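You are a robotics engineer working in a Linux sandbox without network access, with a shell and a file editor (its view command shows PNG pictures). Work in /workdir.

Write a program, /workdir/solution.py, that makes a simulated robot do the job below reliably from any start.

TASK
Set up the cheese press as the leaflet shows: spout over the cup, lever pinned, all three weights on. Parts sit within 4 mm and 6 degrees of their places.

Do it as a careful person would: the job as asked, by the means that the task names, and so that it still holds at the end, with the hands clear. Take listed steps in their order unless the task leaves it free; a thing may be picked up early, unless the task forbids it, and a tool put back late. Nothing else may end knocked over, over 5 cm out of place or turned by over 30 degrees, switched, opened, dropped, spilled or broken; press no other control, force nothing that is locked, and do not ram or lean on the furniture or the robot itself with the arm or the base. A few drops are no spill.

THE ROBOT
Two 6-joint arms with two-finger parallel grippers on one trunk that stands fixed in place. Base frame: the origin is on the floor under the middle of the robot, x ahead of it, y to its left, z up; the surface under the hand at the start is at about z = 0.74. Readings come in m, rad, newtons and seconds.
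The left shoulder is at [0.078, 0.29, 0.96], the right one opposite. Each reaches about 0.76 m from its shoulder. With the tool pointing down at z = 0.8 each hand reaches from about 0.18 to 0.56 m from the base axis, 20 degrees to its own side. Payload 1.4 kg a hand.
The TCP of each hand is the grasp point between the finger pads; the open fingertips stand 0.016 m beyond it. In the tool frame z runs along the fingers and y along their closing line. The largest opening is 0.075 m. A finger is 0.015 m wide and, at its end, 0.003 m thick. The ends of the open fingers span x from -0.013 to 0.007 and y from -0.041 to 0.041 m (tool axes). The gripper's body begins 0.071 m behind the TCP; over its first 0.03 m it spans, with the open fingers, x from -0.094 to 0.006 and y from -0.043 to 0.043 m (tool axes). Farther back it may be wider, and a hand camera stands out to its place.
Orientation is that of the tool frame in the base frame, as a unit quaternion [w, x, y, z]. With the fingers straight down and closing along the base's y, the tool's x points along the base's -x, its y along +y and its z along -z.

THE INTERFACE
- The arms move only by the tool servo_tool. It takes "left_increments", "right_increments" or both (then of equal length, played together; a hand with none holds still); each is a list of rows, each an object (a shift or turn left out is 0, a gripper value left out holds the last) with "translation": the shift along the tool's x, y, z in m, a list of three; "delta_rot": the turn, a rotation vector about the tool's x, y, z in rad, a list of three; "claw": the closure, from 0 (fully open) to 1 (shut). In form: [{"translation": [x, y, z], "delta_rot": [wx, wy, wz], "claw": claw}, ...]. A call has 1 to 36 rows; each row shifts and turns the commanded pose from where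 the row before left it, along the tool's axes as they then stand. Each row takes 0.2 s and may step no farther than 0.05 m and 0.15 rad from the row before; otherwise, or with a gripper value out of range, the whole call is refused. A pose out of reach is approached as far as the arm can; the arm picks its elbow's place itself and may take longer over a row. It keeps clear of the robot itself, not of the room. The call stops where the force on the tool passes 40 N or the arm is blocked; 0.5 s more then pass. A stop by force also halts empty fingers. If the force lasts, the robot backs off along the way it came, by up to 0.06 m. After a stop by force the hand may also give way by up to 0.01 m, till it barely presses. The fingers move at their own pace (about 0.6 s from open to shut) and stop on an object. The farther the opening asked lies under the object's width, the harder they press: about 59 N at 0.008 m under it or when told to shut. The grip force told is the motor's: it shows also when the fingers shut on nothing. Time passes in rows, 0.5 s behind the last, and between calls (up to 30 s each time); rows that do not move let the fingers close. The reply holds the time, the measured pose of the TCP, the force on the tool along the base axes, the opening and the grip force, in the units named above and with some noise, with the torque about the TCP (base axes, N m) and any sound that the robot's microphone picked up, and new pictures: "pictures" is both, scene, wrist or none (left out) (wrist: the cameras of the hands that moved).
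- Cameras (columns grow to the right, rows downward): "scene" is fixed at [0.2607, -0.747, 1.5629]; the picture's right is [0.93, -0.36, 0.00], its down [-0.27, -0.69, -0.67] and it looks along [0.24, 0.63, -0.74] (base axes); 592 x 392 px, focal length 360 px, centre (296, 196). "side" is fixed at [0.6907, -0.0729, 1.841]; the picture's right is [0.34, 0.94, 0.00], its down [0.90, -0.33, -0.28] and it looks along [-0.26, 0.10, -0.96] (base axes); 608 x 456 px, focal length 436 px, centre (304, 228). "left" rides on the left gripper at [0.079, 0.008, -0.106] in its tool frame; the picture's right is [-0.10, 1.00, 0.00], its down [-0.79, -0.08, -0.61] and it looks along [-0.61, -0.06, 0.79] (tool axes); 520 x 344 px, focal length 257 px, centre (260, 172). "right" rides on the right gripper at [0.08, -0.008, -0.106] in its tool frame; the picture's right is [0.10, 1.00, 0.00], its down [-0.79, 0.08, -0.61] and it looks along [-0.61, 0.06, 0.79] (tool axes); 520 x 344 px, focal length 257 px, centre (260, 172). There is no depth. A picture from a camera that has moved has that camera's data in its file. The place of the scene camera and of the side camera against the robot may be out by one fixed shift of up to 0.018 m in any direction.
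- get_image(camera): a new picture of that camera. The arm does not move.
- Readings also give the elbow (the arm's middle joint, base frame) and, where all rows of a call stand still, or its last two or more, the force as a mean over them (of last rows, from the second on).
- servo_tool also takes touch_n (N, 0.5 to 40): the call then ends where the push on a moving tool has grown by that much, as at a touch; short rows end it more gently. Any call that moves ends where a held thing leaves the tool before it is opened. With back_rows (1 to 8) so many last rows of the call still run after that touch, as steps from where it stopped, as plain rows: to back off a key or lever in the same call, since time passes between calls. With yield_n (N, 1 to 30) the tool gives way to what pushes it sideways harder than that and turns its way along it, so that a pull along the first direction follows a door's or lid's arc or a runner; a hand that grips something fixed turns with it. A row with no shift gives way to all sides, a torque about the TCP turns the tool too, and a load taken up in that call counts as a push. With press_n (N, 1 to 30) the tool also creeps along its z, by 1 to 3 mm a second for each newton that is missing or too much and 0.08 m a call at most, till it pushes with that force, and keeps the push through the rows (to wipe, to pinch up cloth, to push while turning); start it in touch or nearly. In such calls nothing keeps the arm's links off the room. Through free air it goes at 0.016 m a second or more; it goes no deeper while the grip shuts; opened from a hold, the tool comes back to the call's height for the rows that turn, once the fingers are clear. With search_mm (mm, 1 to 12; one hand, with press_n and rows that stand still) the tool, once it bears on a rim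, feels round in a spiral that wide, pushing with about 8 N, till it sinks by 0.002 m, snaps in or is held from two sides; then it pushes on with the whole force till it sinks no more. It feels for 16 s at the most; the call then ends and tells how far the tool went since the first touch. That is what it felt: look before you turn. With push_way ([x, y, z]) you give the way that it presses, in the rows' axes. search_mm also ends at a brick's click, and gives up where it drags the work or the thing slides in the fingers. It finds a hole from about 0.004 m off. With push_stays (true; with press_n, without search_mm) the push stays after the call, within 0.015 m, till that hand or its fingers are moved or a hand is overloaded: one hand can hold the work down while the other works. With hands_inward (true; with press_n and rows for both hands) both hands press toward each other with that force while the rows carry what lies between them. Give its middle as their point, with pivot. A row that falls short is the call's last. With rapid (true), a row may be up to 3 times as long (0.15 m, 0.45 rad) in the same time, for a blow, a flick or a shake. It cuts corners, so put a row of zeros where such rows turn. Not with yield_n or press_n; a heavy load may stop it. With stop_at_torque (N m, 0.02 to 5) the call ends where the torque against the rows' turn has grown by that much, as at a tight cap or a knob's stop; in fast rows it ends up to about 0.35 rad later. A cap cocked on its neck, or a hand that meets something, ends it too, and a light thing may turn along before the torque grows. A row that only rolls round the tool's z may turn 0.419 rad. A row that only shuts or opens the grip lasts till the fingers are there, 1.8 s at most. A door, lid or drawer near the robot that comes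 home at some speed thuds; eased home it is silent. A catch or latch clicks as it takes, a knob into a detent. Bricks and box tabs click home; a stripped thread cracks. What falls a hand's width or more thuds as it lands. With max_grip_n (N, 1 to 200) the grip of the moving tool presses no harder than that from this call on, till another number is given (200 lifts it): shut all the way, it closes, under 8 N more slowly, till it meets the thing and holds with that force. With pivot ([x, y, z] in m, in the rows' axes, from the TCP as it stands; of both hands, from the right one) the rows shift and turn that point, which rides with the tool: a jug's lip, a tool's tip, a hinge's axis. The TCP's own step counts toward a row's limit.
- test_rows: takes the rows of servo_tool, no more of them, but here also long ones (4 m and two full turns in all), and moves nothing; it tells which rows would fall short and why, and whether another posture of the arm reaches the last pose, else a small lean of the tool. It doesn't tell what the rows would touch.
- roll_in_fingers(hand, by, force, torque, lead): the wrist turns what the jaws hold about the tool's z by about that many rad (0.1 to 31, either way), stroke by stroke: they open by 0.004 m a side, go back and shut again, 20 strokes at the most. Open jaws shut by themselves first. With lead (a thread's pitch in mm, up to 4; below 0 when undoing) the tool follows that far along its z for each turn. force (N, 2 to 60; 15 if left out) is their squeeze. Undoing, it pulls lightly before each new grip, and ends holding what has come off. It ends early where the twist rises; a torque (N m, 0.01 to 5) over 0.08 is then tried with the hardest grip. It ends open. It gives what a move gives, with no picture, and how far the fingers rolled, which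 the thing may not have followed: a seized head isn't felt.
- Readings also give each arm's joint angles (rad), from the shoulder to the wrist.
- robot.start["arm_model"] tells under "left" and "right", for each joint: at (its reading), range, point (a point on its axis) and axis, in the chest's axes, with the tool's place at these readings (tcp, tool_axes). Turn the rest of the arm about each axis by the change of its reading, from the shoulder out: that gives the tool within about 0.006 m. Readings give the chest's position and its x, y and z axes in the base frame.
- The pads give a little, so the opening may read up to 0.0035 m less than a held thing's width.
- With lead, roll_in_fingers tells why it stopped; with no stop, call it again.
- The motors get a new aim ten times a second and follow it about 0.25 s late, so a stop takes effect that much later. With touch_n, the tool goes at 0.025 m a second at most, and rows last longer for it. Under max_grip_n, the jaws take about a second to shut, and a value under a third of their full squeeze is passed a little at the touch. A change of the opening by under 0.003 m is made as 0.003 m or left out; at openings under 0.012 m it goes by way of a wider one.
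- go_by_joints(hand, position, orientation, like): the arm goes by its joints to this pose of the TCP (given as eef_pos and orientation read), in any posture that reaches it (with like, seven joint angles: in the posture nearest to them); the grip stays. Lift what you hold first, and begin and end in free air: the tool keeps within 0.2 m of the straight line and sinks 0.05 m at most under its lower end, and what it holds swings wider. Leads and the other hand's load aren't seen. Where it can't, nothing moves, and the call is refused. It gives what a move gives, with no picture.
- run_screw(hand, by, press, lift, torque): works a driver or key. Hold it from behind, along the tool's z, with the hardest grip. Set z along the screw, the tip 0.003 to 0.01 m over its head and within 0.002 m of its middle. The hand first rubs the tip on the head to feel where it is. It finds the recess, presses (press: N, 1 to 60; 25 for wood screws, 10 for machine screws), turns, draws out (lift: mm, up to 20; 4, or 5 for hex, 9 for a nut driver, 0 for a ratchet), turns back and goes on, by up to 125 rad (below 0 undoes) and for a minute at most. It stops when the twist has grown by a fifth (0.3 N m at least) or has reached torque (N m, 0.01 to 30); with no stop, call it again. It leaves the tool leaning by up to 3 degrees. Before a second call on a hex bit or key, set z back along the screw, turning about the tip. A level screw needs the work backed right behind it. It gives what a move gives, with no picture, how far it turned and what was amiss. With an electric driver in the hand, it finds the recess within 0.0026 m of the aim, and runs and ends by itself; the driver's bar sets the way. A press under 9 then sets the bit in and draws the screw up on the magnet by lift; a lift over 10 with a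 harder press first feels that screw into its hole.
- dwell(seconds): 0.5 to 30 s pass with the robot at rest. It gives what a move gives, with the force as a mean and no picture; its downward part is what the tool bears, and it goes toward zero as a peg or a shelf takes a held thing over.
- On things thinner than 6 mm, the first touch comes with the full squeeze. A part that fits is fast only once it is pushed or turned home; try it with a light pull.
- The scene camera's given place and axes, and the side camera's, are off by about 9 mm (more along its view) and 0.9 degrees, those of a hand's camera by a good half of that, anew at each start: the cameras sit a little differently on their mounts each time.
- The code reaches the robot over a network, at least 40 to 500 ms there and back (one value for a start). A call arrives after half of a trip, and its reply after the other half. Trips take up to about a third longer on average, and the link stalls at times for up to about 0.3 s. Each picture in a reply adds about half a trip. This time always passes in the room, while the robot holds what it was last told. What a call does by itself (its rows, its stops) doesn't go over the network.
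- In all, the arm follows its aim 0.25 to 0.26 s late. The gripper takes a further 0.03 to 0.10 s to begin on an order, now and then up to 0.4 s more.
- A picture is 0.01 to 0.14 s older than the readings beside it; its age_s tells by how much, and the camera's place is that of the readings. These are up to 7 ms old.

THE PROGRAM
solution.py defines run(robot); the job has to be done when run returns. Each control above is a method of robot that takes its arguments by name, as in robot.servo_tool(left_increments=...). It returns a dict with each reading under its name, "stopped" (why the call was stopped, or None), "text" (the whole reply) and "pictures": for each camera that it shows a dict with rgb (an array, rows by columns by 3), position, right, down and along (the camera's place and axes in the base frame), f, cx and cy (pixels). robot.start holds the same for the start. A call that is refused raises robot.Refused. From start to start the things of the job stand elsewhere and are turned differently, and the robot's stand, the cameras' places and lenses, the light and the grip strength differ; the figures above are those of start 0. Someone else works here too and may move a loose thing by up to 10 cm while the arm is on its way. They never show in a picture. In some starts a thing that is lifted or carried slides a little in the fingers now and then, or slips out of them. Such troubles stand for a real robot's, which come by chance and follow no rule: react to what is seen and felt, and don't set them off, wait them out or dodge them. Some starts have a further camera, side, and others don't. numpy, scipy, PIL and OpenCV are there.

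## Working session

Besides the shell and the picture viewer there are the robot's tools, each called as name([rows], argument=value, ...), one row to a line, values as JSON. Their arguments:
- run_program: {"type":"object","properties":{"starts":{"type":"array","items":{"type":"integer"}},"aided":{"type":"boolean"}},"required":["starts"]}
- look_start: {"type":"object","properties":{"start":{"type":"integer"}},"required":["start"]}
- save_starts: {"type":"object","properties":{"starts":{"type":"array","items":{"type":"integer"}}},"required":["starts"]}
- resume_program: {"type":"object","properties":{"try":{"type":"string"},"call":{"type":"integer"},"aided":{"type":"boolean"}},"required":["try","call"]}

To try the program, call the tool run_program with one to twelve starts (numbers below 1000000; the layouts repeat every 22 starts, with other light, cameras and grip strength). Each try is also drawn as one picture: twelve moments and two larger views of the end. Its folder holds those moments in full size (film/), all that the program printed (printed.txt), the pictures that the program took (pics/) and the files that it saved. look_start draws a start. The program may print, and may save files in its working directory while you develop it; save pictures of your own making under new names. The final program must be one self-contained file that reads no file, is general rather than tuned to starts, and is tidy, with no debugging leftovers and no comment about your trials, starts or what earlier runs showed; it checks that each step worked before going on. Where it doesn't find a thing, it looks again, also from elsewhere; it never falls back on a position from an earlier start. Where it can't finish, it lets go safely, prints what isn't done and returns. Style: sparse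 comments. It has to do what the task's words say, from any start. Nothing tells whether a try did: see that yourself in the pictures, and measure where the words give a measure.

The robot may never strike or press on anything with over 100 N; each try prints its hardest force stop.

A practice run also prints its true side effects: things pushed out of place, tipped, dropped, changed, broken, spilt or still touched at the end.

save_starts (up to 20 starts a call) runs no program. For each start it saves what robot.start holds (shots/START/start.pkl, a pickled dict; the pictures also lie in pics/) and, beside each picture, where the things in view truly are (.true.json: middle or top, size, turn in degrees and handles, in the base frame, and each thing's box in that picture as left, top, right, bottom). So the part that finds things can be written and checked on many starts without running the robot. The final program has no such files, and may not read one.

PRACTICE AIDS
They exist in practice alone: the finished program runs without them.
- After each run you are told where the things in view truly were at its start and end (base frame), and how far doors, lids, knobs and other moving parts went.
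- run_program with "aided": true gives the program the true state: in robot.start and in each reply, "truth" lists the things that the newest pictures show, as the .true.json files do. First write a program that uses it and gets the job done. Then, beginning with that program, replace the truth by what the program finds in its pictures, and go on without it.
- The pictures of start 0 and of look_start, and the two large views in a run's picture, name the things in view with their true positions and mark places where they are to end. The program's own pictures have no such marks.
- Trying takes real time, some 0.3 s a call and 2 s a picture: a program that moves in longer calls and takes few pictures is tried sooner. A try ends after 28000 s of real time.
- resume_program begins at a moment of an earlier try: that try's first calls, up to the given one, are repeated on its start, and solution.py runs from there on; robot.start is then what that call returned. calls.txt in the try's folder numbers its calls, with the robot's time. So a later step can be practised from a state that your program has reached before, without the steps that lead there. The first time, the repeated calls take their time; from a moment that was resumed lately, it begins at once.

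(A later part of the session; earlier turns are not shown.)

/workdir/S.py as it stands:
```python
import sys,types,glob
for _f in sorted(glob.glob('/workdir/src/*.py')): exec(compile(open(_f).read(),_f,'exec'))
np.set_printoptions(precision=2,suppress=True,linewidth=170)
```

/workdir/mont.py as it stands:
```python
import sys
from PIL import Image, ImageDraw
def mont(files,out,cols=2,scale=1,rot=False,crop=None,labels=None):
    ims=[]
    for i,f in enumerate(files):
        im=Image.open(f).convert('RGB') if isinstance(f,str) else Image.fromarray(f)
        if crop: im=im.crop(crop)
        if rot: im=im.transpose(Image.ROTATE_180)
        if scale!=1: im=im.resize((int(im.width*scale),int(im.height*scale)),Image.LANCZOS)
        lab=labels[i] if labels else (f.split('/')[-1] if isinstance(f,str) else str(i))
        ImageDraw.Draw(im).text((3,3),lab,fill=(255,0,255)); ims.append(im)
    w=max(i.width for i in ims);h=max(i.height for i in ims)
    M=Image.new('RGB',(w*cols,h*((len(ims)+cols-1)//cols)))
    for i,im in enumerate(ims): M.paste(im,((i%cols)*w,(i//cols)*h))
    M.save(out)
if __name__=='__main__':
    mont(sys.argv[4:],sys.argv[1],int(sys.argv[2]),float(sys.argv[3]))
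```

```bash
cd /workdir && cat src/f_search.py src/b_shapes.py
```

```text
# ----------------------------------------------------------- finding things

LIKENESS = np.array([
    # green pale red brass black white blue dark hidden
    [1, 0, 0, 0, 0, 0, 0, 0, 0],
    [-2.5, 1, -0.1, 0.3, -0.4, 0.2, -0.4, 0.2, 0],
    [-2.5, 0, 1, 0, -0.3, -0.4, -0.4, 0.8, 0],
    [-1.2, 0.1, 0, 1.3, -0.3, -0.2, -0.4, 0.2, 0],
    [-2.5, -0.3, -0.4, -0.4, 1, 0, 0, -0.1, 0],
    [-2.5, 0.5, -0.4, -0.2, 0.1, 1, -0.4, -0.2, 0],
    [-2.0, 0.6, -0.4, -0.4, 0.3, 0.7, 1.8, -0.1, 0],
    [-2.5, -0.1, 0.7, -0.1, 0.2, -0.4, -0.4, 1, 0],
    [1, 1, 1, 1, 1, 1, 1, 1, 0],
    [-0.8, 0.2, -0.4, -0.2, 0.5, 1.4, -0.4, -0.2, 0]], np.float32)
LOOKALIKES = {'lever': [shift(z=10) @ rot(2, a) @ rot(0, b) @ shift(z=-10) for a, b in grid((0, math.pi), (0, HALF))],
              'post': [shift(z=z) @ rot(0, a) @ rot(2, b) for z, a in ((0, 0), (182, math.pi)) for b in (0, HALF)],
              'plunger': [EYE, rot(2, HALF)], 'rack': [EYE, rot(2, math.pi)]}


class Top:
    """The outline of as much of the table as has been seen."""

    def __init__(self, views, earlier=None):
        P = [earlier.corners] if earlier else [[(0.35, 0), (0.4, 0), (0.35, 0.05)]]
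        for view in views:
            ground = view.ground(4 * np.argwhere(view.green()[::4, ::4]))
            P.append(ground[norm(ground - view.pose[:2, 3], axis=1) < 0.9])
        P = np.concatenate(P)
        outline = cv2.convexHull(P[P[:, 0] > 0.12].astype(np.float32))
        hull = ConvexHull(cv2.approxPolyDP(outline, 0.003, True)[:, 0])
        self.corners, self.sides = hull.points[hull.vertices], hull.equations

    def beyond(self, P):
        return (P[..., :2] @ self.sides[:, :2].T + self.sides[:, 2]).max(-1)


@functools.lru_cache(None)
def resting_poses(shape):
    """The ways in which a shape can lie on a flat top."""
    if shape is SHAPES['pin']:
        return shape.upright @ rot(1, np.arange(6) * 60 * DEG)
    points = shape.edges[:, 0]
    hull, poses = ConvexHull(points), []
    for corners, (*normal, offset) in zip(points[hull.simplices], hull.equations):
        shares = np.linalg.lstsq((corners - shape.centre).T, normal, rcond=None)[0]
        if shares.min() > -1e-6 and all(T[2, :3] @ normal > -0.99 for T in poses):
            poses.append(pose(-offset * UP, Rotation.align_vectors([-UP], [normal])[0].as_matrix()))
    return np.array(poses)


class Clues:
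    """The colours in some pictures that neither the robot nor the known things account for."""

    def __init__(self, views, thing):
        self.views, self.shape, self.random = views, thing.shape, thing.world.random
        self.tints, self.rays, self.top = sorted(set(thing.shape.tints)), [], Top(views, thing.world.top)
        self.leaflet = thing.world.things['leaflet']
        main = np.bincount(thing.shape.tints).argmax()
        self.maps = [self.paint(view, thing, main) for view in views]
        self.rays = np.concatenate(self.rays)

    def paint(self, view, thing, main):
        labels = view.labels()[::2, ::2].copy()
        pixels = np.argwhere(np.isin(labels, (PALE, RED, DARK, BLACK)))
        labels[tuple(pixels[self.top.beyond(view.ground(2 * pixels)) > -0.004].T)] = HIDDEN
        for shape, T, _ in view.screens(thing):
            for solid in shape.solids:
                C = apply(inv(view.pose) @ T, solid.rows[:, 0])
                uv = view.pixels(C[C[:, 2] > 0.02]) / 2
                if len(uv) > 2:
                    cover = cv2.fillConvexPoly(np.zeros_like(labels), cv2.convexHull(uv.round().astype(np.int32)), 1)
                    alike = (LIKENESS[solid.tint] > 0.1) | (shape in (FINGER, SHELF))
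                    labels[(cv2.dilate(cover, None) > 0) & alike[labels]] = HIDDEN
        C = apply(inv(view.pose), view.beads)
        for (u, v), r in zip(view.pixels(C[C[:, 2] > 0.05]) / 2, (view.f * RADII / C[:, 2])[C[:, 2] > 0.05]):
            cv2.circle(labels, (int(u), int(v)), int(0.6 * r), HIDDEN, -1)
        D = view.rays(2 * np.argwhere(LIKENESS[main][labels] > 0.75))
        self.rays.append(np.stack(np.broadcast_arrays(view.pose[:3, 3], D), 1)[D[:, 2] < -0.1])
        maps = cv2.GaussianBlur(LIKENESS[[GREEN, HIDDEN] + self.tints].T[labels], (0, 0), 0.7)
        return np.pad(maps, ((1, 1), (1, 1), (0, 0)))

    def hints(self, cells):
        """How much of the thing's colour is seen at each place, from 0 to 1."""
        eye, D = np.moveaxis(self.rays[::1 + len(self.rays) // 3000], 1, 0)
        spots = eye + D * (TABLE + 0.015 - eye[:, 2:]) / D[:, 2:]
        counts = np.sqrt((cdist(cells, spots) < 0.03).sum(1))
        return counts / (counts.max() + 1)

    def merit(self, T, n=40, m=40, skin=None):
        """How well the colours fit each of the poses, at n points inside and m around."""
        P = apply(T, np.r_[self.shape.skin[:n] if skin is None else skin, self.shape.halo[:m]]).astype(np.float32)
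        layer = 2 + np.searchsorted(self.tints, self.shape.tints[:n])
        total, seen, free = 0, 1.0, P[:, n:, 2] < TABLE
        for view, maps in zip(self.views, self.maps):
            C = apply(inv(view.pose).astype(np.float32), P)
            u, v = np.moveaxis(np.clip(view.pixels(C) / 2 + 1.5, 0, view.size // 2 + 1).astype(int), -1, 0)
            total = total + maps[v[:, :n], u[:, :n], layer].mean(1)
            seen = seen + maps[v[:, :n], u[:, :n], 1].mean(1)
            free = np.maximum(free, maps[v[:, n:], u[:, n:], 0])
        sunk = (P[:, :n, 2] < TABLE - 2 * MM).mean(1) + 0.3 * (self.top.beyond(P[:, :8]) > 0.02).mean(1)
        return total / seen * (1 + 1 / len(self.views)) + 0.6 * free.mean(1) - 3 * sunk

    def varied(self, T, merit, toll):
        """Orders poses by merit, less a toll for each better one at the same place."""
        cell = np.round(apply(T, self.shape.middle[None])[:, 0, :2] / 0.05) @ [100, 1]
        order = np.lexsort((-merit, cell))
        rank = np.arange(len(T)) - np.searchsorted(cell[order], cell[order])
        return order[np.argsort(toll * rank - merit[order])]

    def guesses(self, attitudes, free, near):
        """Poses with the given attitudes, or with any, that fit the colours."""
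        n, random = 50000, self.random
        if not len(self.rays):
            return []
        T = rot(2, random.uniform(0, 2 * math.pi, n)) @ attitudes[random.integers(len(attitudes), size=n)]
        if free:
            T = nudge(np.c_[np.zeros((n, 3)), random.normal(0, 1, (n, 3)) * 0.7 * random.random((n, 1)) ** 2]) @ T
            T[:, 2, 3] += 0.06 * random.random(n) ** 1.5 - apply(T, self.shape.skin[:20])[..., 2].min(1)
        T[:, 2, 3] += TABLE
        point = apply(T, self.shape.skin[random.integers(len(self.shape.skin), size=n), None])[:, 0]
        eye, D = np.moveaxis(self.rays[random.integers(len(self.rays), size=n)], 1, 0)
        T[:, :3, 3] += eye + D * ((point[:, 2] - eye[:, 2]) / D[:, 2])[:, None] - point
        middle = apply(T, self.shape.middle[None])[:, 0]
        possible = (self.top.beyond(middle) < 0) & (near is None or norm(middle - near, axis=1) < 0.25)
        if self.leaflet.known:
            x, y, _ = apply(inv(self.leaflet.pose), middle).T
            possible &= (y < 0) | (np.abs(x) > 0.21)
        T = T[possible]
        T = T[self.varied(T, random.random(len(T)), 0.005)[:16000 if self.shape.radius > 0.06 or free else 4000]]
        if not len(T):
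            return []
        T = T[self.varied(T, self.merit(T, 7, 1), 0.01)[:1500]]
        merit = self.merit(T, 25, 15)
        axes = np.array([1, 1, free] + [1.2 / self.shape.radius * a for a in (free, free, 1)])
        wide = max(10, self.shape.radius / MM / 5)
        for size in np.geomspace(wide, 1.3, 7 + 4 * free):
            keep = 60 if size > 9 else 30 if size > 4 else 12
            T = T[self.varied(T, merit, 0.06)[:keep]]
            twists = random.standard_normal((500 // keep, len(T), 6)) * axes * size * MM
            twists[0] = 0
            about = pose(apply(T, self.shape.middle[None])[:, 0])
            T = about @ nudge(twists.reshape(-1, 6)).reshape(-1, len(T), 4, 4) @ inv(about) @ T
            merit = self.merit(T.reshape(-1, 4, 4)).reshape(T.shape[:2])
            T, merit = T[merit.argmax(0), np.arange(T.shape[1])], merit.max(0)
        if self.shape is SHAPES['pan']:
            turned = T[:, None] @ rot(2, np.arange(0, 360, 6) * DEG)
            spout = grid((-6, 0, 6), (-70, -80, -88, -96), (7,)) * MM
            T = turned[np.arange(len(T)), self.merit(turned.reshape(-1, 4, 4), 12, 1, spout).reshape(len(T), -1).argmax(1)]
            merit = self.merit(T)
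        best = []
        for i in np.argsort(-merit):
            marks = apply(T[i], self.shape.skin[:30])
            if all(np.abs(self.shape.distance(apply(inv(B), marks))).max() > 6 * MM for B in best):
                best.append(T[i])
        return best[:3]


def fit(views, thing, T, cov, most=200):
    """Lays a thing's edges onto those in several pictures; gives the pose and the share of edges found."""
    for doubt in (cov, cov / 4):
        sights = [v.sight(thing.shape, T, v.screens(thing), most) for v in views]
        sights = [s for s in sorted(sights, key=lambda s: -s.weight.sum())[:4] if s.weight.sum() > 25]
        if not sights:
            return T, 0.0
        views, doubt = [s.eye for s in sights], about_middle(thing.shape, T, doubt)
        z = align(sights, doubt, anneal(sights, doubt, thing.world.random, 1500))[0]
        T = T @ nudge(z)
    slip = about_middle(thing.shape, T, spread(1.3, 0.4))
    shares = [align([s], slip, z, z)[3] for s in sights]
    return T, np.average(shares, weights=[s.weight.sum() ** 0.5 for s in sights])


def fit_roughly(view, thing, T):
    """The same for each quarter turn, with a camera that may be askew by some degrees."""
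    ray = np.r_[unit(apply(T, thing.shape.middle) - view.pose[:3, 3]), 0, 0, 0]
    cov = spread(12, 4) + np.outer(ray, ray) * 0.02 ** 2
    fits = [fit([view], thing, turned, cov) for turned in T @ rot(2, np.arange(4) * HALF)]
    fits.append(fit([view], thing, max(fits, key=lambda f: f[1])[0], cov))
    return max(fits, key=lambda f: f[1])


def find(views, thing, near=None, roughly=False):
    """Looks for a thing in pictures, anywhere on the table; tells whether it was found."""
    shape, clues, found = thing.shape, Clues(views, thing), []
    lying = shape.radius < 0.15 or thing.kind == 'lever'
    rests = resting_poses(shape)
    stages = [(shape.upright[None], 0), (rests, 0), (rests, 1), (rests, 1)]
    for stage, (attitudes, free) in enumerate(stages if lying else stages[:1]):
        turn = min(10, 0.35 / shape.radius)
        cov = spread((4, 4, 4 if free else 0.7), (turn if free else 0.3,) * 2 + (turn,))
        for T in clues.guesses(attitudes, free, near):
            T, share = fit_roughly(views[0], thing, T) if roughly else fit(views, thing, T, cov)
            toppled = T[2, 2] < 0.5 and thing.kind in ('cup', 'pan', 'mold', 'follower')
            found.append((share + 0.5 * clues.merit(T[None], 150, 150)[0] - 0.04 * min(stage, 2) - 0.1 * toppled, share, T, cov))
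        if found and max(f[0] for f in found) > 1.0:
            break
    merit, share, T, cov = max(found, key=lambda f: f[0], default=(0, 0, EYE, 0))
    thing.debug = [(round(float(f[0]), 2), round(float(f[1]), 2)) for f in found]
    if merit < 0.88 or share < (0.7 if roughly else 0.4):
        return False
    if thing.kind in LOOKALIKES:
        T = max((fit(views, thing, T @ S, cov / 9, 900) for S in LOOKALIKES[thing.kind]), key=lambda f: f[1])[0]
    if thing.kind in ('bar', 'lever', 'weight') and T[2, 2] < -0.2:
        T = T @ pose(shape.middle) @ rot(0, math.pi) @ pose(-shape.middle)
    if roughly:
        camera = views[0].arm.camera
        thing.reset(inv(camera.pose) @ T, about_middle(shape, T, spread(3, 0.7)), camera)
        thing.attach(None)
    else:
        thing.reset(T, about_middle(shape, T, spread(2, min(3, 0.12 / shape.radius))))
    thing.known, thing.fitted, thing.share = True, False, share
    lay_down(thing, 12 if roughly else 1)
    return True


def lay_down(thing, leeway=1):
    """Takes in that a thing rests on the table, where it nearly seems to."""
    T, centre = thing.pose, thing.shape.centre
    rests = resting_poses(thing.shape)
    rest = rests[np.argmax(rests[:, 2, :3] @ T[2, :3])]
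    at = apply(T, centre)
    sink = at[2] - TABLE - apply(rest, centre)[2]
    lean = np.cross(T[:3, :3] @ rest[2, :3], UP)
    if abs(sink) < 3 * MM * leeway and norm(lean) < min(0.06, 3 * MM / thing.shape.radius) * leeway:
        T = pose(at - sink * UP) @ nudge(np.r_[0, 0, 0, lean]) @ pose(-at) @ T
        A = adjoint(inv(thing.pose) @ pose(at))
        thing.world.assume(thing, None, T, A @ spread((500, 500, 0.3), (0.1, 0.1, 90)) @ A.T)

# ------------------------------------------------------------ shapes, in mm

GREEN, PALE, RED, BRASS, BLACK, WHITE, BLUE, DARK, HIDDEN, STEEL = range(10)
STEP = 2.5 * MM
ALONG_Y = rot(0, -HALF)


def stations(a, b):
    n = max(2, int(norm(b - a) / STEP))
    return a + np.outer((np.arange(n) + 0.5) / n, b - a)


def edge_rows(P, *vectors):
    """Edge samples: point, tangent and the normals of the two faces that meet there."""
    return np.stack(np.broadcast_arrays(P, *vectors), 1)


class Solid:
    cuts = ()

    def minus(self, *cuts):
        self.cuts = cuts
        for cut in cuts:
            self.rows = np.r_[self.rows, cut.rows]
            cut.open_to(self.corners)
        return self

    def distance(self, P):
        return np.maximum.reduce([self.depth(P)] + [-cut.depth(P) for cut in self.cuts])

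    def outline(self, eye):
        return []


class Block(Solid):
    """The convex hull of some corners."""

    def __init__(self, corners, tint=None):
        self.corners, self.tint = np.asarray(corners, float) * MM, tint
        planes = ConvexHull(self.corners).equations
        planes = planes[np.unique(planes.round(6) + 0.0, axis=0, return_index=True)[1]]
        self.normals, self.offsets = planes[:, :3], planes[:, 3]
        on, rows = np.abs(self.corners @ self.normals.T + self.offsets) < 1e-6, []
        for a, b in itertools.combinations(range(len(planes)), 2):
            ends = self.corners[on[:, a] & on[:, b]]
            if len(ends) > 1:
                rows.append(edge_rows(stations(ends[0], ends[-1]), unit(ends[-1] - ends[0]), *self.normals[[a, b]]))
        self.rows = np.concatenate(rows)

    def open_to(self, corners):
        self.offsets = self.offsets - ((corners @ self.normals.T + self.offsets).max(0) < 1e-6)

    def depth(self, P):
        return (self.normals @ P.T + self.offsets[:, None]).max(0)

    def span(self, P, D, grow):
        rate = self.normals @ D.T
        rate[np.abs(rate) < 1e-9] = 1e-9
        t = (grow - self.offsets[:, None] - self.normals @ P.T) / rate
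        return np.where(rate < 0, t, -9).max(0), np.where(rate > 0, t, 9).min(0)


class Round(Solid):
    """A convex solid of revolution with the profile [(radius, height), ...]."""

    def __init__(self, profile, tint=None, at=EYE):
        self.profile, self.tint, self.at, self.back = np.array(profile, float) * MM, tint, at, inv(at)
        run = unit(np.diff(self.profile, axis=0))
        self.normals = np.r_[[[0, -1]], np.c_[run[:, 1], -run[:, 0]], [[0, 1]]]
        self.offsets = -(self.normals * np.r_[self.profile[:1], self.profile]).sum(1)
        widest, rows = self.profile[:, 0].max(), []
        self.corners = apply(at, grid((-widest, widest), (-widest, widest), self.profile[[0, -1], 1]))
        for (r, z), below, above in zip(self.profile, self.normals, self.normals[1:]):
            out = rot(2, np.linspace(0, 2 * math.pi, max(14, int(6.3 * r / STEP)), endpoint=False))[:, :3, 0]
            rows.append(edge_rows(r * out + z * UP, np.cross(UP, out),
                                  below[0] * out + below[1] * UP, above[0] * out + above[1] * UP))
        self.rows = self.placed(np.concatenate(rows))

    def placed(self, rows):
        rows = rows @ self.at[:3, :3].T
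        rows[:, 0] += self.at[:3, 3]
        return rows

    def open_to(self, corners):
        z = apply(self.back, corners)[:, 2]
        self.offsets[0] -= z.min() > self.offsets[0] - 1e-6
        self.offsets[-1] -= z.max() < 1e-6 - self.offsets[-1]

    def depth(self, P):
        Q = apply(self.back, P)
        return (self.normals @ [np.hypot(Q[:, 0], Q[:, 1]), Q[:, 2]] + self.offsets[:, None]).max(0)

    def span(self, P, D, grow):
        Q, D = apply(self.back, P), D @ self.at[:3, :3]
        radius = self.profile[:, 0].min() + grow
        a = (D[:, :2] ** 2).sum(1) + 1e-12
        b = (Q[:, :2] * D[:, :2]).sum(1)
        square = b * b - a * ((Q[:, :2] ** 2).sum(1) - radius ** 2)
        root = np.sqrt(np.maximum(square, 0))
        rise = np.where(np.abs(D[:, 2]) < 1e-9, 1e-9, D[:, 2])
        u, v = (self.offsets[0] - grow - Q[:, 2]) / rise, (grow - self.offsets[-1] - Q[:, 2]) / rise
        return (np.where(square > 0, np.maximum((-b - root) / a, np.minimum(u, v)), 9),
                np.minimum((root - b) / a, np.maximum(u, v)))

    def outline(self, eye):
        e = apply(self.back, eye)
        for (r0, z0), (r1, z1), (nr, nz) in zip(self.profile, self.profile[1:], self.normals[1:]):
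            cos = (nr * r0 + nz * (z0 - e[2])) / (nr * math.hypot(e[0], e[1]) + 1e-9)
            if abs(cos) < 1 and z1 - z0 > 2.5 * MM:
                for angle in math.atan2(e[1], e[0]) + np.array([-1, 1]) * math.acos(cos):
                    out = np.array([math.cos(angle), math.sin(angle), 0])
                    a, b, n = r0 * out + z0 * UP, r1 * out + z1 * UP, nr * out + nz * UP
                    yield self.placed(edge_rows(stations(a, b), unit(b - a), n, n))


def extent(v):
    return (-v, v) if np.isscalar(v) else v


def box(x, y, z, tint=None, bevel=0.0):
    x, y, z = extent(x), extent(y), extent(z)
    if not bevel:
        return Block(grid(x, y, z), tint)
    top = grid((x[0] + bevel, x[1] - bevel), (y[0] + bevel, y[1] - bevel), z[1:])
    return Block(np.r_[grid(x, y, (z[0], z[1] - bevel)), top], tint)


def rod(radius, z, tint=None, at=EYE, bevel=(0, 0)):
    (z0, z1), (b0, b1) = extent(z), bevel
    sides = [(radius, z0 + b0), (radius, z1 - b1)]
    return Round([(radius - b0, z0)] * bool(b0) + sides + [(radius - b1, z1)] * bool(b1), tint, at)


def scatter(P, n):
    """Picks points so that each is as far as can be from those before it."""
    order, gaps = [0], norm(P - P[0], axis=1)
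    for _ in range(n - 1):
        order.append(gaps.argmax())
        gaps = np.minimum(gaps, norm(P - P[order[-1]], axis=1))
    return P[order]


class Shape:
    """A union of solids, with its edges and with points in and around it."""

    def __init__(self, *solids):
        self.solids = solids
        corners = np.concatenate([s.corners for s in solids])
        self.low, self.high = corners.min(0), corners.max(0)
        self.middle, self.radius = (self.low + self.high) / 2, norm(self.high - self.low) / 2
        self.upright = pose(-self.low[2] * UP)
        self.find_edges()
        P = np.random.default_rng(0).uniform(self.low - 8 * MM, self.high + 8 * MM, (30000, 3))
        d = self.distance(P)
        self.centre = P[d < 0].mean(0)
        self.skin = scatter(P[(d < -0.3 * MM) & (d > -3 * MM)][:1500], 300)
        self.tints = np.array([s.tint for s in solids])[np.argmin([s.distance(self.skin) for s in solids], 0)]
        self.halo = scatter(P[(d > 4.5 * MM) & (d < 8 * MM)][:1500], 150)
        P = np.r_[self.edges[self.convex, 0], self.skin]
        self.probes = P[np.unique(np.round(P / max(5 * MM, self.radius / 14)), axis=0, return_index=True)[1]]

    def distance(self, P):
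        return np.minimum.reduce([s.distance(P) for s in self.solids])

    def find_edges(self):
        E = np.concatenate([s.rows for s in self.solids])
        E = E[np.sort(np.unique(np.round(E[:, 0] / 2e-4 + 0.123), axis=0, return_index=True)[1])]
        signs = grid((-1, 1), (-1, 1))
        around = E[:, :1] + 5e-5 * signs @ np.linalg.pinv(E[:, 2:]).transpose(0, 2, 1)
        inside = (self.distance(around.reshape(-1, 3)) < 0).reshape(-1, 4)
        convex, concave = inside.sum(1) == 1, inside.sum(1) == 3
        E[:, 2:] *= np.where(convex[:, None], -signs[inside.argmax(1)], signs[inside.argmin(1)])[:, :, None]
        self.edges, self.convex = E[convex | concave], convex[convex | concave]
        self.sharp = (self.edges[:, 2] * self.edges[:, 3]).sum(1) < 0.5

    def hides(self, P, eye, grow=-0.2 * MM):
        """Whether the shape stands between each point and the eye."""
        length = norm(eye - P, axis=1)
        D = (eye - P) / length[:, None]
        hidden = np.zeros(len(P), bool)
        for solid in self.solids:
            enter, leave = solid.span(P, D, grow)
            enter, leave = np.maximum(enter, 1.0 * MM), np.minimum(leave, length)
            hit = leave > enter
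            for cut in solid.cuts if hit.any() else ():
                a, b = cut.span(P, D, 0.2 * MM)
                hit &= (a > enter) | (b < leave)
            hidden |= hit
        return hidden

    def features(self, eye):
        """Edge samples that face the eye: rows, how much each counts, and which are on the outline."""
        facing = (self.edges[:, 2:] * unit(eye - self.edges[:, :1])).sum(2)
        rim = self.convex & (facing[:, 0] * facing[:, 1] < 0)
        use = rim | self.sharp & (facing.min(1) > 0.12)
        weight = np.where(rim, 1.0, np.where(self.convex, 0.6, 0.25))
        rows = np.concatenate([self.edges[use]] + [r for s in self.solids for r in s.outline(eye)])
        more = len(rows) - use.sum()
        return rows, np.r_[weight[use], np.ones(more)], np.r_[rim[use], np.ones(more, bool)]


def fork(x, floor, top, tint, hole=None):
    prongs = [box((x - 11, x + 11), y, (floor, top), tint, bevel=2) for y in ((-17, -7.5), (7.5, 17))]
    return [p.minus(rod(4.4, y, at=shift(x, 0, hole) @ ALONG_Y)) if hole else p
            for p, y in zip(prongs, ((-17, -7.5), (7.5, 17)))]


def studs(offset, radius, z, tint):
    return [rod(radius, z, tint, shift(x, y), (0, 1.5)) for x, y in grid((-offset, offset), (-offset, offset))]


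def make_shapes():
    hexagon = [(10.6 * math.sin(a), y, 10.6 * math.cos(a)) for a in np.arange(6) * 60 * DEG for y in (-33, -9)]
    return {
        'base': Shape(
            box(135, 80, (18, 47.6), PALE).minus(box((78.25, 101.75), 17.7, (24, 47.6))),
            box((-107, -73), 23, (47.6, 139.7), PALE), box((-101, -79), 17, (139.7, 166), PALE),
            *fork(-90, 166, 208, PALE, hole=187), *studs(46.2, 4, (47.6, 54.6), BRASS),
            box((-129.5, -94.5), 85, (0, 18), RED), box((94.5, 129.5), 85, (0, 18), RED),
            box(36, (-148, -70), (0, 5.5), RED),
            rod(31.5, (5.5, 9.7), BRASS, shift(0, -113)).minus(rod(27.3, (5.5, 9.7), at=shift(0, -113)))),
        'cup': Shape(Round([(25, 0), (27, 33.7)], BLUE).minus(Round([(23.3, 5), (25, 33.7)]))),
        'pan': Shape(
            rod(60.3, (0, 19.1), STEEL).minus(rod(58, (2.9, 19.1))),
            box(10, (-100.3, -59), (2, 11), STEEL).minus(box(8.5, (-100.3, -59), (3.5, 11))),
            *studs(34.2, 3, (2.9, 9), STEEL)),
        'mold': Shape(rod(44.3, (0, 58.8), WHITE).minus(rod(41.3, (37.3, 58.8)))),
        'follower': Shape(rod(38.1, (0, 11.8), RED), rod(15.9, (11.8, 33.2), RED)),
        'post': Shape(box(11, 17, (0, 23), PALE), box(17, 23, (23, 114.5), PALE),
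                      box(11, 17, (114.5, 146.4), PALE), *fork(0, 146.4, 182, PALE)),
        'bar': Shape(box(118, 26, (0, 18), PALE).minus(
            box(10.7, 10.7, (0, 18)), box((-101.8, -78.2), 17.9, (0, 18)), box((78.2, 101.8), 17.9, (0, 18)))),
        'plunger': Shape(box(10, 10, (0, 44), RED), box(11, 17, (44, 53.7), RED), *fork(0, 53.7, 80, RED)),
        'lever': Shape(box(163, 7, (0, 20), RED).minus(
            rod(4.4, 7, at=shift(-146, 0, 10) @ ALONG_Y), rod(4.5, (0, 20), at=shift(145)))),
        'pin': Shape(Block(hexagon, BRASS), rod(3.9, (-9, 33), BRASS, ALONG_Y, (0, 1.5))),
        'spindle': Shape(rod(3.8, (0, 19), BRASS), rod(20, (19, 22), BRASS), rod(4.3, (22, 80), BRASS, bevel=(0, 1.5))),
        'weight': Shape(rod(26, (0, 15), BLACK, bevel=(1, 1)).minus(rod(6, (0, 15)))),
        'rack': Shape(box(96, 33, (0, 25), DARK).minus(
            box((-80, -55), 18, (2, 25)), box((-17, 6), 11.5, (2, 25)), rod(4.5, (2, 25), at=shift(62)))),
        'leaflet': Shape(Block([(x, y + t, z) for x in (-210, 210) for y, z in ((0, 0), (151, 264)) for t in (0, 4)], WHITE)),
    }


SHAPES = make_shapes()
SHAPES['pin'].upright = shift(z=9)
SHAPES['leaflet'].halo = np.random.default_rng(0).uniform((-0.22, -0.03, 0.001), (0.22, -0.004, 0.002), (300, 3))
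```

```bash
cd /workdir && cat dev/hooks.py && cat t_mock.py && cat lg.sh lf.sh && cat ed.py
```

```text
import re, resource, pickle as _pickle, time as _time, traceback as _tb, os as _os
cv2.setNumThreads(1)
np.set_printoptions(precision=1, suppress=True, linewidth=200)
RESUME = UPTO = None
LIMIT, PATCH = 1500, ''
_NAME = {'cheese press base': 'base', 'guide post': 'post', 'cross bar': 'bar', 'plunger': 'plunger', 'press lever': 'lever', 'pivot pin': 'pin', 'weight spindle': 'spindle', 'iron weight': 'weight', 'follower': 'follower', 'whey cup': 'cup', 'curd mold': 'mold', 'drip pan': 'pan'}
_tap = None


def say(*a):
    if _tap and a[0] is not None: print('%4d %6.1f' % (_tap.n, _tap.clock), *a, file=_tap.text, flush=True)


class Tap:
    def __init__(s, robot):
        global _tap
        s.robot, s.start, s.Refused, s.n, s.clock, s.last = robot, robot.start, robot.Refused, 0, 0, robot.start
        s.f, s.text, _tap = open('log.pkl', 'wb'), open('log.txt', 'w'), s
        s.keep('start', {}, robot.start)

    def keep(s, *rec):
        _pickle.dump((s.n, *rec), s.f); s.f.flush()

    def __getattr__(s, name):
        def call(**k):
            if s.clock > LIMIT: raise SystemExit
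            r = getattr(s.robot, name)(**k)
            s.n += 1; s.clock = r.get('clock', s.clock); s.last = {**s.last, **r}
            s.keep(name, k, {**r, 'pictures': {c: {**p, 'rgb': cv2.imencode('.jpg', p['rgb'], [1, 97, cv2.IMWRITE_JPEG_SAMPLING_FACTOR, cv2.IMWRITE_JPEG_SAMPLING_FACTOR_444])[1]} for c, p in r.get('pictures', {}).items()}})
            extra = {x: v for x, v in r.items() if v and not x.startswith(('left_', 'right_', 'chest')) and x not in ('clock', 'text', 'pictures', 'truth') and 'allow a turn' not in x and not x.startswith('stop') or x == 'stopped' and v}
            if extra: say('   !!', name, extra)
            return r
        return call


def _wrap(owner, name, before=None, after=None):
    f = owner[name] if isinstance(owner, dict) else getattr(owner, name)
    def g(*a, **k):
        if before: say(before(*a, **k))
        t0 = _time.process_time()
        r = f(*a, **k)
        if after: say(after(r, *a, **k), '[%.1fs]' % (_time.process_time() - t0) if _time.process_time() - t0 > 1.5 else '')
        return r
    owner.__setitem__(name, g) if isinstance(owner, dict) else setattr(owner, name, g)


def _err(t):
    c = [np.array(x['centre']) for x in _tap.last.get('truth') or [] if _NAME.get(x['name']) == t.kind]
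    if not c: return ''
    e = min((t.middle - x for x in c), key=norm) * 1e3
    return '(%.1f %.1f %.1f)' % tuple(e) if norm(e) > 1.5 or t.holder else ''


def _looked(seen, job, arm, *wanted):
    w = job.world
    _tap.keep('look', arm.name, dict(cam=arm.camera.pose, tools=[a.tool for a in w.arms], beads=[body_beads(a.links, a.width) for a in w.arms], things={t.name: t.pose for t in w.known()}))
    return '    look %s ' % arm.name[0] + ' '.join('%s%s%.0f%s' % (t.name[:3], ':' if t in seen else '?', 100 * (getattr(t, 'share', 0) or 0), _err(t)) for t in w.things.values() if t in seen or t in wanted)


def _glid(r, job, arm, T, *a, **k):
    f = _tap.last[arm.name + '_contact_force']
    return '      glide %s off %s lead %s F %s' % (arm.name[0], apart(T, arm.tool) * 1e3, arm.lead[:3] * 1e3, np.array(f))


def _at(arm, T): return '%s (%.3f %.3f %.3f) pitch %.0f' % (arm.name, *T[:3, 3], math.acos(-T[2, 2]) / DEG)


_g = globals()
_wrap(Pilot, 'look', after=_looked)
_wrap(Pilot, 'glide', after=_glid)
_wrap(Pilot, 'travel', after=lambda r, j, arm, *a: '    travel ' + _at(arm, arm.tool))
_wrap(Pilot, 'grip', after=lambda r, j, arm, o, **k: '    grip %s %.1f -> %.1f mm %.0f N' % (arm.name, o * 1e3, arm.width * 1e3, _tap.last[arm.name + '_finger_force']))
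_wrap(Pilot, 'mislay', lambda j, t: '  MISLAID ' + t.name)
_wrap(Pilot, 'seek', lambda j, t, *a, **k: '  SEEK ' + t.name)
_wrap(_g, 'regain', after=lambda r, v, t: '  REGAIN %s %s' % (t.name, r))
_wrap(Job, 'inspect', lambda j: 'STEP inspect')
_wrap(Pilot, 'calibrate', after=lambda r, j, a: '  calibrated %s dq %s t %s base %s' % (a.name, a.errors[:6] / DEG, a.errors[11:14] * 1e3, _err(j.world.base)))
_wrap(_g, 'find', after=lambda r, v, t, *a, **k: '  find %s %s %s tilt %.0f %s %s' % (t.name, r, t.middle * 1e3, math.acos(min(1, t.pose[2, 2])) / DEG, _err(t) if r else '', ' '.join('%.2f/%.2f' % d for d in sorted(t.debug)[::-1][:3])))
_wrap(_g, 'plan', after=lambda m, t, *a, **k: '  plan %s: %s cost %.1f %s' % (t.name, m.kind, m.cost, _at(m.arm, t.pose @ m.first.grip)))
_wrap(Job, 'recover', lambda j, t, e: '  TROUBLE %s: %s' % (t.name, e))
_wrap(Job, 'misfit', after=lambda r, j, t, s: '  misfit %s %.1f mm %.1f deg' % (t.name, r[0] * 1e3, r[1] / DEG))
def _fitlog(f): return 'gap %.1f off %s F %s' % (f.gap * 1e3, apart(f.target(f.gap), f.arm.tool) * 1e3, np.array(_tap.last[f.arm.name + '_contact_force']))
_wrap(Pilot, 'shove', after=lambda r, j, m, *a: '      shove F %s' % [np.array(_tap.last[x.name + '_contact_force']) for x in m[0]] if len(next(iter(m[-1].values()))) > 1 and next(iter(m[-1].values()))[1].any() else None)
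_wrap(Fit, 'press', after=lambda r, f, *a: '      press %s %s' % (a, _fitlog(f)))
for _n in ('slide', 'tip_in', 'enter'): _wrap(Fit, _n, after=lambda r, f, *a, _n=_n: '    %s %s %s' % (_n, r, _fitlog(f)))
_wrap(Fit, 'run', lambda f: '  FIT %s %s' % (f.thing.name, f.arm.name))
_wrap(Fit, 'withdraw', lambda f: '  WITHDRAW %s gap %.1f' % (f.thing.name, f.gap * 1e3))
for _n in ('take', 'put_down', 'hand_over'): _wrap(Job, _n, lambda j, a, t, *x, _n=_n: '  %s %s %s' % (_n.upper(), t.name, a.name))


class _P(_pickle.Pickler):
    def persistent_id(s, o):
        if isinstance(o, type) and _g.get(o.__name__) is o and o.__module__ == Job.__module__: return 'c' + o.__name__
        if isinstance(o, Shape): return 's' + next(k for k, v in SHAPES.items() if v is o)
        if isinstance(o, (Tap, View)): return 'r'


class _U(_pickle.Unpickler):
    def persistent_load(s, i): return _g[i[1:]] if i[0] == 'c' else SHAPES[i[1:]] if i[0] == 's' else None


_mount = Job.mount


def _mount_saved(job, step, *a, **k):
    if UPTO and not a and STEPS.index(step) >= UPTO: raise SystemExit
    with open('ck_%d_%.2f.pkl' % (_tap.n, _tap.clock), 'wb') as f: _P(f).dump((_tap.n, job))
    say('STEP', step.name + '(aside)' * bool(a))
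    r = _mount(job, step, *a, **k)
    say('DONE' if r else 'FAILED', step.name)
    return r


Job.mount, _run, _clear, _Job = _mount_saved, run, Job.clear_the_way, Job


def run(robot):
    tap = Tap(robot)
    try:
        if robot.start['clock'] > 0:
            import glob
            found = [p for p in glob.glob('/workdir/runs/*_start%s/ck_*_*.pkl' % re.search(r'start(\d+)', _os.getcwd()).group(1)) if abs(float(p[:-4].split('_')[-1]) - robot.start['clock']) < 0.9]
            tap.n, job = min((_U(open(p, 'rb')).load() for p in ([RESUME] if RESUME else found)), key=lambda c: sum(norm(a.q - np.delete(robot.start[a.name + '_joint angles'], 2)) for a in c[1].world.arms))
            say('resume', robot.start['clock'], [norm(a.q - np.delete(robot.start[a.name + '_joint angles'], 2)) for a in job.world.arms])
            tap.clock = robot.start['clock']; exec(PATCH)
            job.robot, job.views = tap, []
            Job.survey, Job.__new__, Job.__init__ = (lambda j: None), (lambda c, r: job), (lambda j, r: None)
            type(job).clear_the_way = _clear if not job.world.things['cup'].fitted else lambda j: None
            _run(tap)
        else:
            _run(tap)
    except SystemExit:
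        pass
    except Exception:
        say(_tb.format_exc()); print(_tb.format_exc()[-600:])
    say('END cpu %.0f mem %d' % (_time.process_time(), resource.getrusage(0).ru_maxrss / 1e3))
"""t_mock.py L...: the whole job on a kinematic stand-in, without vision; prints troubles"""
from t_plan import *
import S as M, traceback
V=os.environ.get('V')
class Mock:
    class Refused(Exception): pass
    def __init__(s,job): s.job=job; s.clock=0; s.cmd={a:chain(a.side,a.q)[6] for a in job.world.arms}; s.width={a:.075 for a in job.world.arms}; s.q={a:a.q for a in job.world.arms}
    def servo_tool(s,max_grip_n=None,**k):
        r={'stopped':None}
        assert len({len(v) for v in k.values()})==1
        for a in s.cmd:
            for row in k.get(a.name+'_increments',[]):
                t=np.r_[row.get('translation',[0]*3),row.get('delta_rot',[0]*3)]
                if norm(t[:3])>.05 or norm(t[3:])>.15: raise s.Refused('step %s'%t)
                s.cmd[a]=s.cmd[a]@nudge(t); q=joints_for(a.side,s.cmd[a])
                if not ((q>LOW)&(q<HIGH)).all(): r['reach']=1; break
                s.q[a]=q-a.load(chain(a.side,q))/STIFFNESS
                if 'claw' in row: s.width[a]=.075*(1-row['claw']) or s.job.expect
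            T=chain(a.side,s.q[a])[6]; x,y,z,w=Rotation.from_matrix(T[:3,:3]).as_quat()
            r.update({a.name+'_joint angles':np.insert(s.q[a],2,0),a.name+'_eef_pos':T[:3,3],a.name+'_orientation':[w,x,y,z],a.name+'_width':s.width[a]})
        s.clock+=.2*len(next(iter(k.values())))+.9
        return r
class MJ(Job):
    def look(s,arm,*wanted):
        for t in wanted: t.share=.9
        s.robot.clock+=.3; return list(wanted)
    def take(s,arm,thing,berth,*a):
        s.expect=berth.width; s.say('take',thing,arm); return super().take(arm,thing,berth,*a)
    def recover(s,thing,e): s.out.append('TROUBLE %s: %s @%s'%(thing.name,e,'<'.join(f.name for f in traceback.extract_tb(e.__traceback__)[:0:-1][:4]))); super().recover(thing,e)
    def put_down(s,arm,thing,*a): s.say('down',thing,arm); return super().put_down(arm,thing,*a)
    def say(s,what,thing,arm):
        if V: s.out.append('%s %s %s %.0f'%(what,thing.name[:3],arm.name[0],s.robot.clock))
    def mount(s,step,aside=False):
        if aside: s.out.append('ASIDE '+step.name)
        return super().mount(step,aside)
Fit.press=(lambda f: lambda s,push,wiggle=False: (f(s,push*1e-3,True),s.job.glide(s.arm,s.target(0))))(Fit.press)
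_mv=Fit.move
Fit.move=lambda s,gap,offset=EYE,push=0.,sideways=np.zeros(3): _mv(s,gap,offset,push*1e-3,sideways*1e-3)
def mock(s):
    w=world_of(s); j=MJ.__new__(MJ); j.robot=type('R',(),{'start':tl.start(s)}); MJ.__init__(j,j.robot); j.world=w; j.out=[]
    for a in w.arms: a.command=a.reading=chain(a.side,a.q)[6]; a.width=.075
    j.robot=Mock(j); return j
if __name__=='__main__':
  for s in map(int,sys.argv[1:]):
    t0=time.process_time(); j=mock(s)
    for t in j.world.things.values():
        if not t.known and t.name!='rack': j.out.append('unknown '+t.name)
    try: j.assemble(); j.finish()
    except Trouble as e: j.out.append('STOP %s'%e)
    except Exception: j.out.append(traceback.format_exc()[-900:])
    o=[x for i,x in enumerate(j.out) if x not in j.out[:i]]
    print('L%d %.0fs cpu %.0f left %s | '%(s,j.robot.clock,time.process_time()-t0,[st.name for st in STEPS if not j.world.things[st.name].fitted][:1])+' | '.join(o),flush=True)
#!/bin/bash
# lg.sh RUN [starts]: short story of a dev run
for d in /workdir/runs/$1_start${2:-*}; do echo "== $(basename $d)"; grep -E 'STEP|TROUBLE|FAILED|END|MISLAID|SEEK|!!|Error|REGAIN|WITHDRAW|PUT_DOWN|HAND_OVER' $d/log.txt | awk '{if($3=="STEP"){printf "\n%s@%s/%d ",$4,$1,$2}else{n=$1;$1="";$2="";gsub(/ +/," ");printf "|%s%s", n, substr($0,1,70)}}' | cut -c1-${W:-420}; echo; done
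#!/bin/bash
# lf.sh RUN_startS from to keep-regex : log lines, only the named things
awk -v a=$2 -v b=$3 '$1>=a && $1<=b' /workdir/runs/$1/log.txt | python3 -c "
import sys,re
keep=sys.argv[1].split(',')
for l in sys.stdin:
    l=re.sub(r' (\w{3})[:?]\d+(\([^)]*\))?',lambda m:m.group(0) if m.group(1) in keep else '',l)
    l=re.sub(r'^ *(\d+) +(\d+)\.\d',r'\1',l); l=re.sub(r'\[ +','[',re.sub(' +',' ',l)).replace('. ',' ')
    if len(sys.argv)>2 and 'glide' in l: continue
    print(l.rstrip()[:200])
" ${4:-bas} $5
def sub(f,*pairs):
    f=f if '/' in f else '/workdir/src/'+f
    s=open(f).read()
    for a,b in zip(pairs[::2],pairs[1::2]):
        assert s.count(a)==1,(f,a,s.count(a)); s=s.replace(a,b)
    open(f,'w').write(s)
def cut(f,a,b,new):
    f=f if '/' in f else '/workdir/src/'+f
    s=open(f).read(); assert s.count(a)==1,(f,a,s.count(a)); i=s.index(a); j=s.index(b,i) if b else len(s)
    open(f,'w').write(s[:i]+new+s[j:])
```

```bash
cd /workdir && cat lv.py rp.py && ls runs | tail -20
```

```text
"""lv.py RUN_startS call[,call..] [b] [crop=x0,y0,x1,y1]: pictures of a dev run with the estimated edges"""
from S import *
import pickle
from mont import mont
def records(d):
    f=open(f'/workdir/runs/{d}/log.pkl','rb')
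    while True:
        try: yield pickle.load(f)
        except Exception: return
def picture(p): return {**p,'rgb':cv2.imdecode(p['rgb'],1) if p['rgb'].ndim<3 else p['rgb']}
def draw(p,st,name,scale=2,beads=False,dots=True):
    im=cv2.resize(p['rgb'],None,fx=scale,fy=scale,interpolation=cv2.INTER_CUBIC)
    e=Eye.__new__(Eye); e.f,e.centre,e.size=p['f'],np.array([p['cx'],p['cy']])-.5,np.array(p['rgb'].shape[1::-1])
    if st and dots:
        k=int(name=='right'); e.pose=st['cam']; e.beads=st['beads'][1-k]
        things={n:(SHAPES[n.split()[0]],T) for n,T in st['things'].items()}
        for n,(sh,T) in things.items():
            s=e.sight(sh,T,[(a,b,3e-4) for m,(a,b) in things.items() if m!=n],500)
            if len(s.rows):
                for (u,v),r in zip((s.project(np.zeros(6))[0]+.5)*scale-.5,s.rim): cv2.circle(im,(int(u*16),int(v*16)),13,(0,255,255) if r else (255,0,255),-1,cv2.LINE_AA,4)
        if beads:
            C=apply(inv(e.pose),e.beads)
            for c,(u,v),r in zip(C,e.pixels(C)*scale,RADII):
                if c[2]>.04: cv2.circle(im,(int(u),int(v)),int(scale*e.f*r/c[2]),(255,255,0),1)
    return np.ascontiguousarray(im[::-1,::-1])
def shots(d,calls):
    out={}
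    for r in records(d):
        if r[0] in calls:
            if r[1]=='get_image': out[r[0]]=[r[2]['camera'],picture(r[3]['pictures'][r[2]['camera']]),None]
            elif r[1]=='look' and r[0] in out: out[r[0]][2]=r[3]
    return out
def views_at(d,calls):
    """(view, poses, truth) for each call, with a world of its own"""
    out=[];width={};start=None
    for r in records(d):
        if r[1]=='start': start=r[3] if r[3].get('pictures') and len(r[3]['pictures'])>2 else next(records('009_start0'))[3]
        if r[1]=='servo_tool': width={n:r[3][n+'_width'] for n in ('left','right')}
        if r[0] in calls and r[1]=='get_image': p=picture(r[3]['pictures'][r[2]['camera']]); tr=r[3].get('truth')
        if r[0] in calls and r[1]=='look':
            w=World(start); st=r[3]; k=int(r[2]=='right'); a=w.arms[k]; a.lens=p['f'],np.array([p['cx'],p['cy']])-.5,a.lens[2]
            v=View(w,a,p); v.pose=st['cam']; v.beads=st['beads'][1-k]; v.fingers=finger_poses(st['tools'][k],width[r[2]]); v.call=r[0]
            for n,T in st['things'].items(): w.things[n].local=T; w.things[n].known=True
            out.append((v,w,tr))
    return out
if __name__=='__main__':
    calls=[int(c) for c in sys.argv[2].split(',')]; opt=sys.argv[3:]
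    crop=next((eval(o[5:]) for o in opt if o.startswith('crop=')),None); scale=next((float(o[2:]) for o in opt if o.startswith('s=')),1.5)
    ims=[]
    for n,(name,p,st) in shots(sys.argv[1],calls).items():
        im=draw(p,st,name,scale,'b' in opt,'raw' not in opt)
        if crop: im=np.ascontiguousarray(im[int(crop[1]*scale):int(crop[3]*scale),int(crop[0]*scale):int(crop[2]*scale)])
        cv2.putText(im,f'{n} {name}',(5,18),0,.6,(255,255,0),2); ims.append(im)
    cols=next((int(o[2:]) for o in opt if o.startswith('c=')),min(2,len(ims)))
    ims+=[0*ims[0]]*(-len(ims)%cols)
    cv2.imwrite('/workdir/v/lv.png',np.vstack([np.hstack(ims[i:i+cols]) for i in range(0,len(ims),cols)])[...,::-1])
def checkpoint(path):
    import S as M
    class U(pickle.Unpickler):
        def persistent_load(s,i): return getattr(M,i[1:]) if i[0]=='c' else SHAPES[i[1:]] if i[0]=='s' else None
    j=U(open(glob.glob('/workdir/runs/'+path)[0],'rb')).load()[1]
    for a in j.world.arms: a.__dict__.setdefault('drag',np.zeros(6))
    return j
"""replay(run, ck, upto, old=True): feeds a dev run's logged replies to the program again; gives (globals, job). Log: TMP/log.txt"""
import sys, os, glob, pickle, types, cv2, numpy as np
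from PIL import Image
TMP = os.environ.get('RP', '/tmp/rp')
def records(d):
    f = open(f'/workdir/runs/{d}/log.pkl', 'rb')
    while True:
        try: yield pickle.load(f)
        except Exception: return
class End(SystemExit): pass
def replay(d, ck, upto, old=True, prep=None):
    pngs = sorted(p for p in glob.glob(f'/workdir/runs/{d}/pics/*.png') if '/000_' not in p)
    pngs.sort(key=lambda p: int(os.path.basename(p).split('_')[0]))
    calls, k = {}, 0
    for r in records(d):
        if r[1] == 'start': start = r[3]
        elif r[1] != 'look':
            calls[r[0]] = r[1:] + (k,); k += r[1] == 'get_image'
    pngs = pngs[len(pngs) - k:]
    src = open(f'/workdir/runs/{d}/solution.py').read() if old else ''.join(open(f).read() for f in sorted(glob.glob('/workdir/src/*.py'))) + open('/workdir/dev/hooks.py').read()
    os.makedirs(TMP, exist_ok=True); os.chdir(TMP); open('sol.py', 'w').write(src)
    M = types.ModuleType('sol'); sys.modules['sol'] = M; g = M.__dict__; exec(compile(src, TMP + '/sol.py', 'exec'), g)
    class Robot:
        class Refused(Exception): pass
        def __getattr__(s, name):
            def call(**kw):
                n = g['_tap'].n + 1
                for key, rows in kw.items():
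                    for i, row in enumerate(rows if key.endswith('increments') else ()):
                        if np.linalg.norm(row.get('translation', 0)) > .05 or np.linalg.norm(row.get('delta_rot', 0)) > .15: print('REFUSED', n, i, row); raise s.Refused('row')
                if n > upto or n not in calls or calls[n][0] != name or name == 'get_image' and calls[n][1] != kw:
                    s.pending = name, kw; print('replay ends before', n, name); raise End
                r = calls[n][2]
                if name == 'get_image': r = {**r, 'pictures': {c: {**p, 'rgb': np.array(Image.open(pngs[calls[n][3]]).convert('RGB'))} for c, p in r['pictures'].items()}}
                return r
            return call
    robot = Robot(); robot.start = start
    tap = g['Tap'](robot); g['LIMIT'] = 1e9
    if prep: prep(g)
    try:
        if ck:
            tap.n, job = g['_U'](open(glob.glob(f'/workdir/runs/{d}/ck_{ck}_*')[0], 'rb')).load()
            job.robot, job.views = tap, []
            if job.world.things['cup'].fitted: g['Job'].clear_the_way = lambda j: None
        else:
            job = g['Job'](tap); job.survey()
        job.assemble()
    except End: pass
    except g['Trouble'] as e: print('Trouble', e)
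    return g, job
if __name__ == '__main__':
    replay(sys.argv[1], int(sys.argv[2]), int(sys.argv[3]), len(sys.argv) < 5); os.system('cut -c1-200 ' + TMP + '/log.txt | tail -40')
009_start0
009_start1
009_start3
009_start5
010_start0
011_start0
012_start0
013_start0
014_start0
015_start0
016_start111
016_start112
016_start114
016_start116
016_start118
016_start119
016_start125
016_start126
016_start128
016_start130
```

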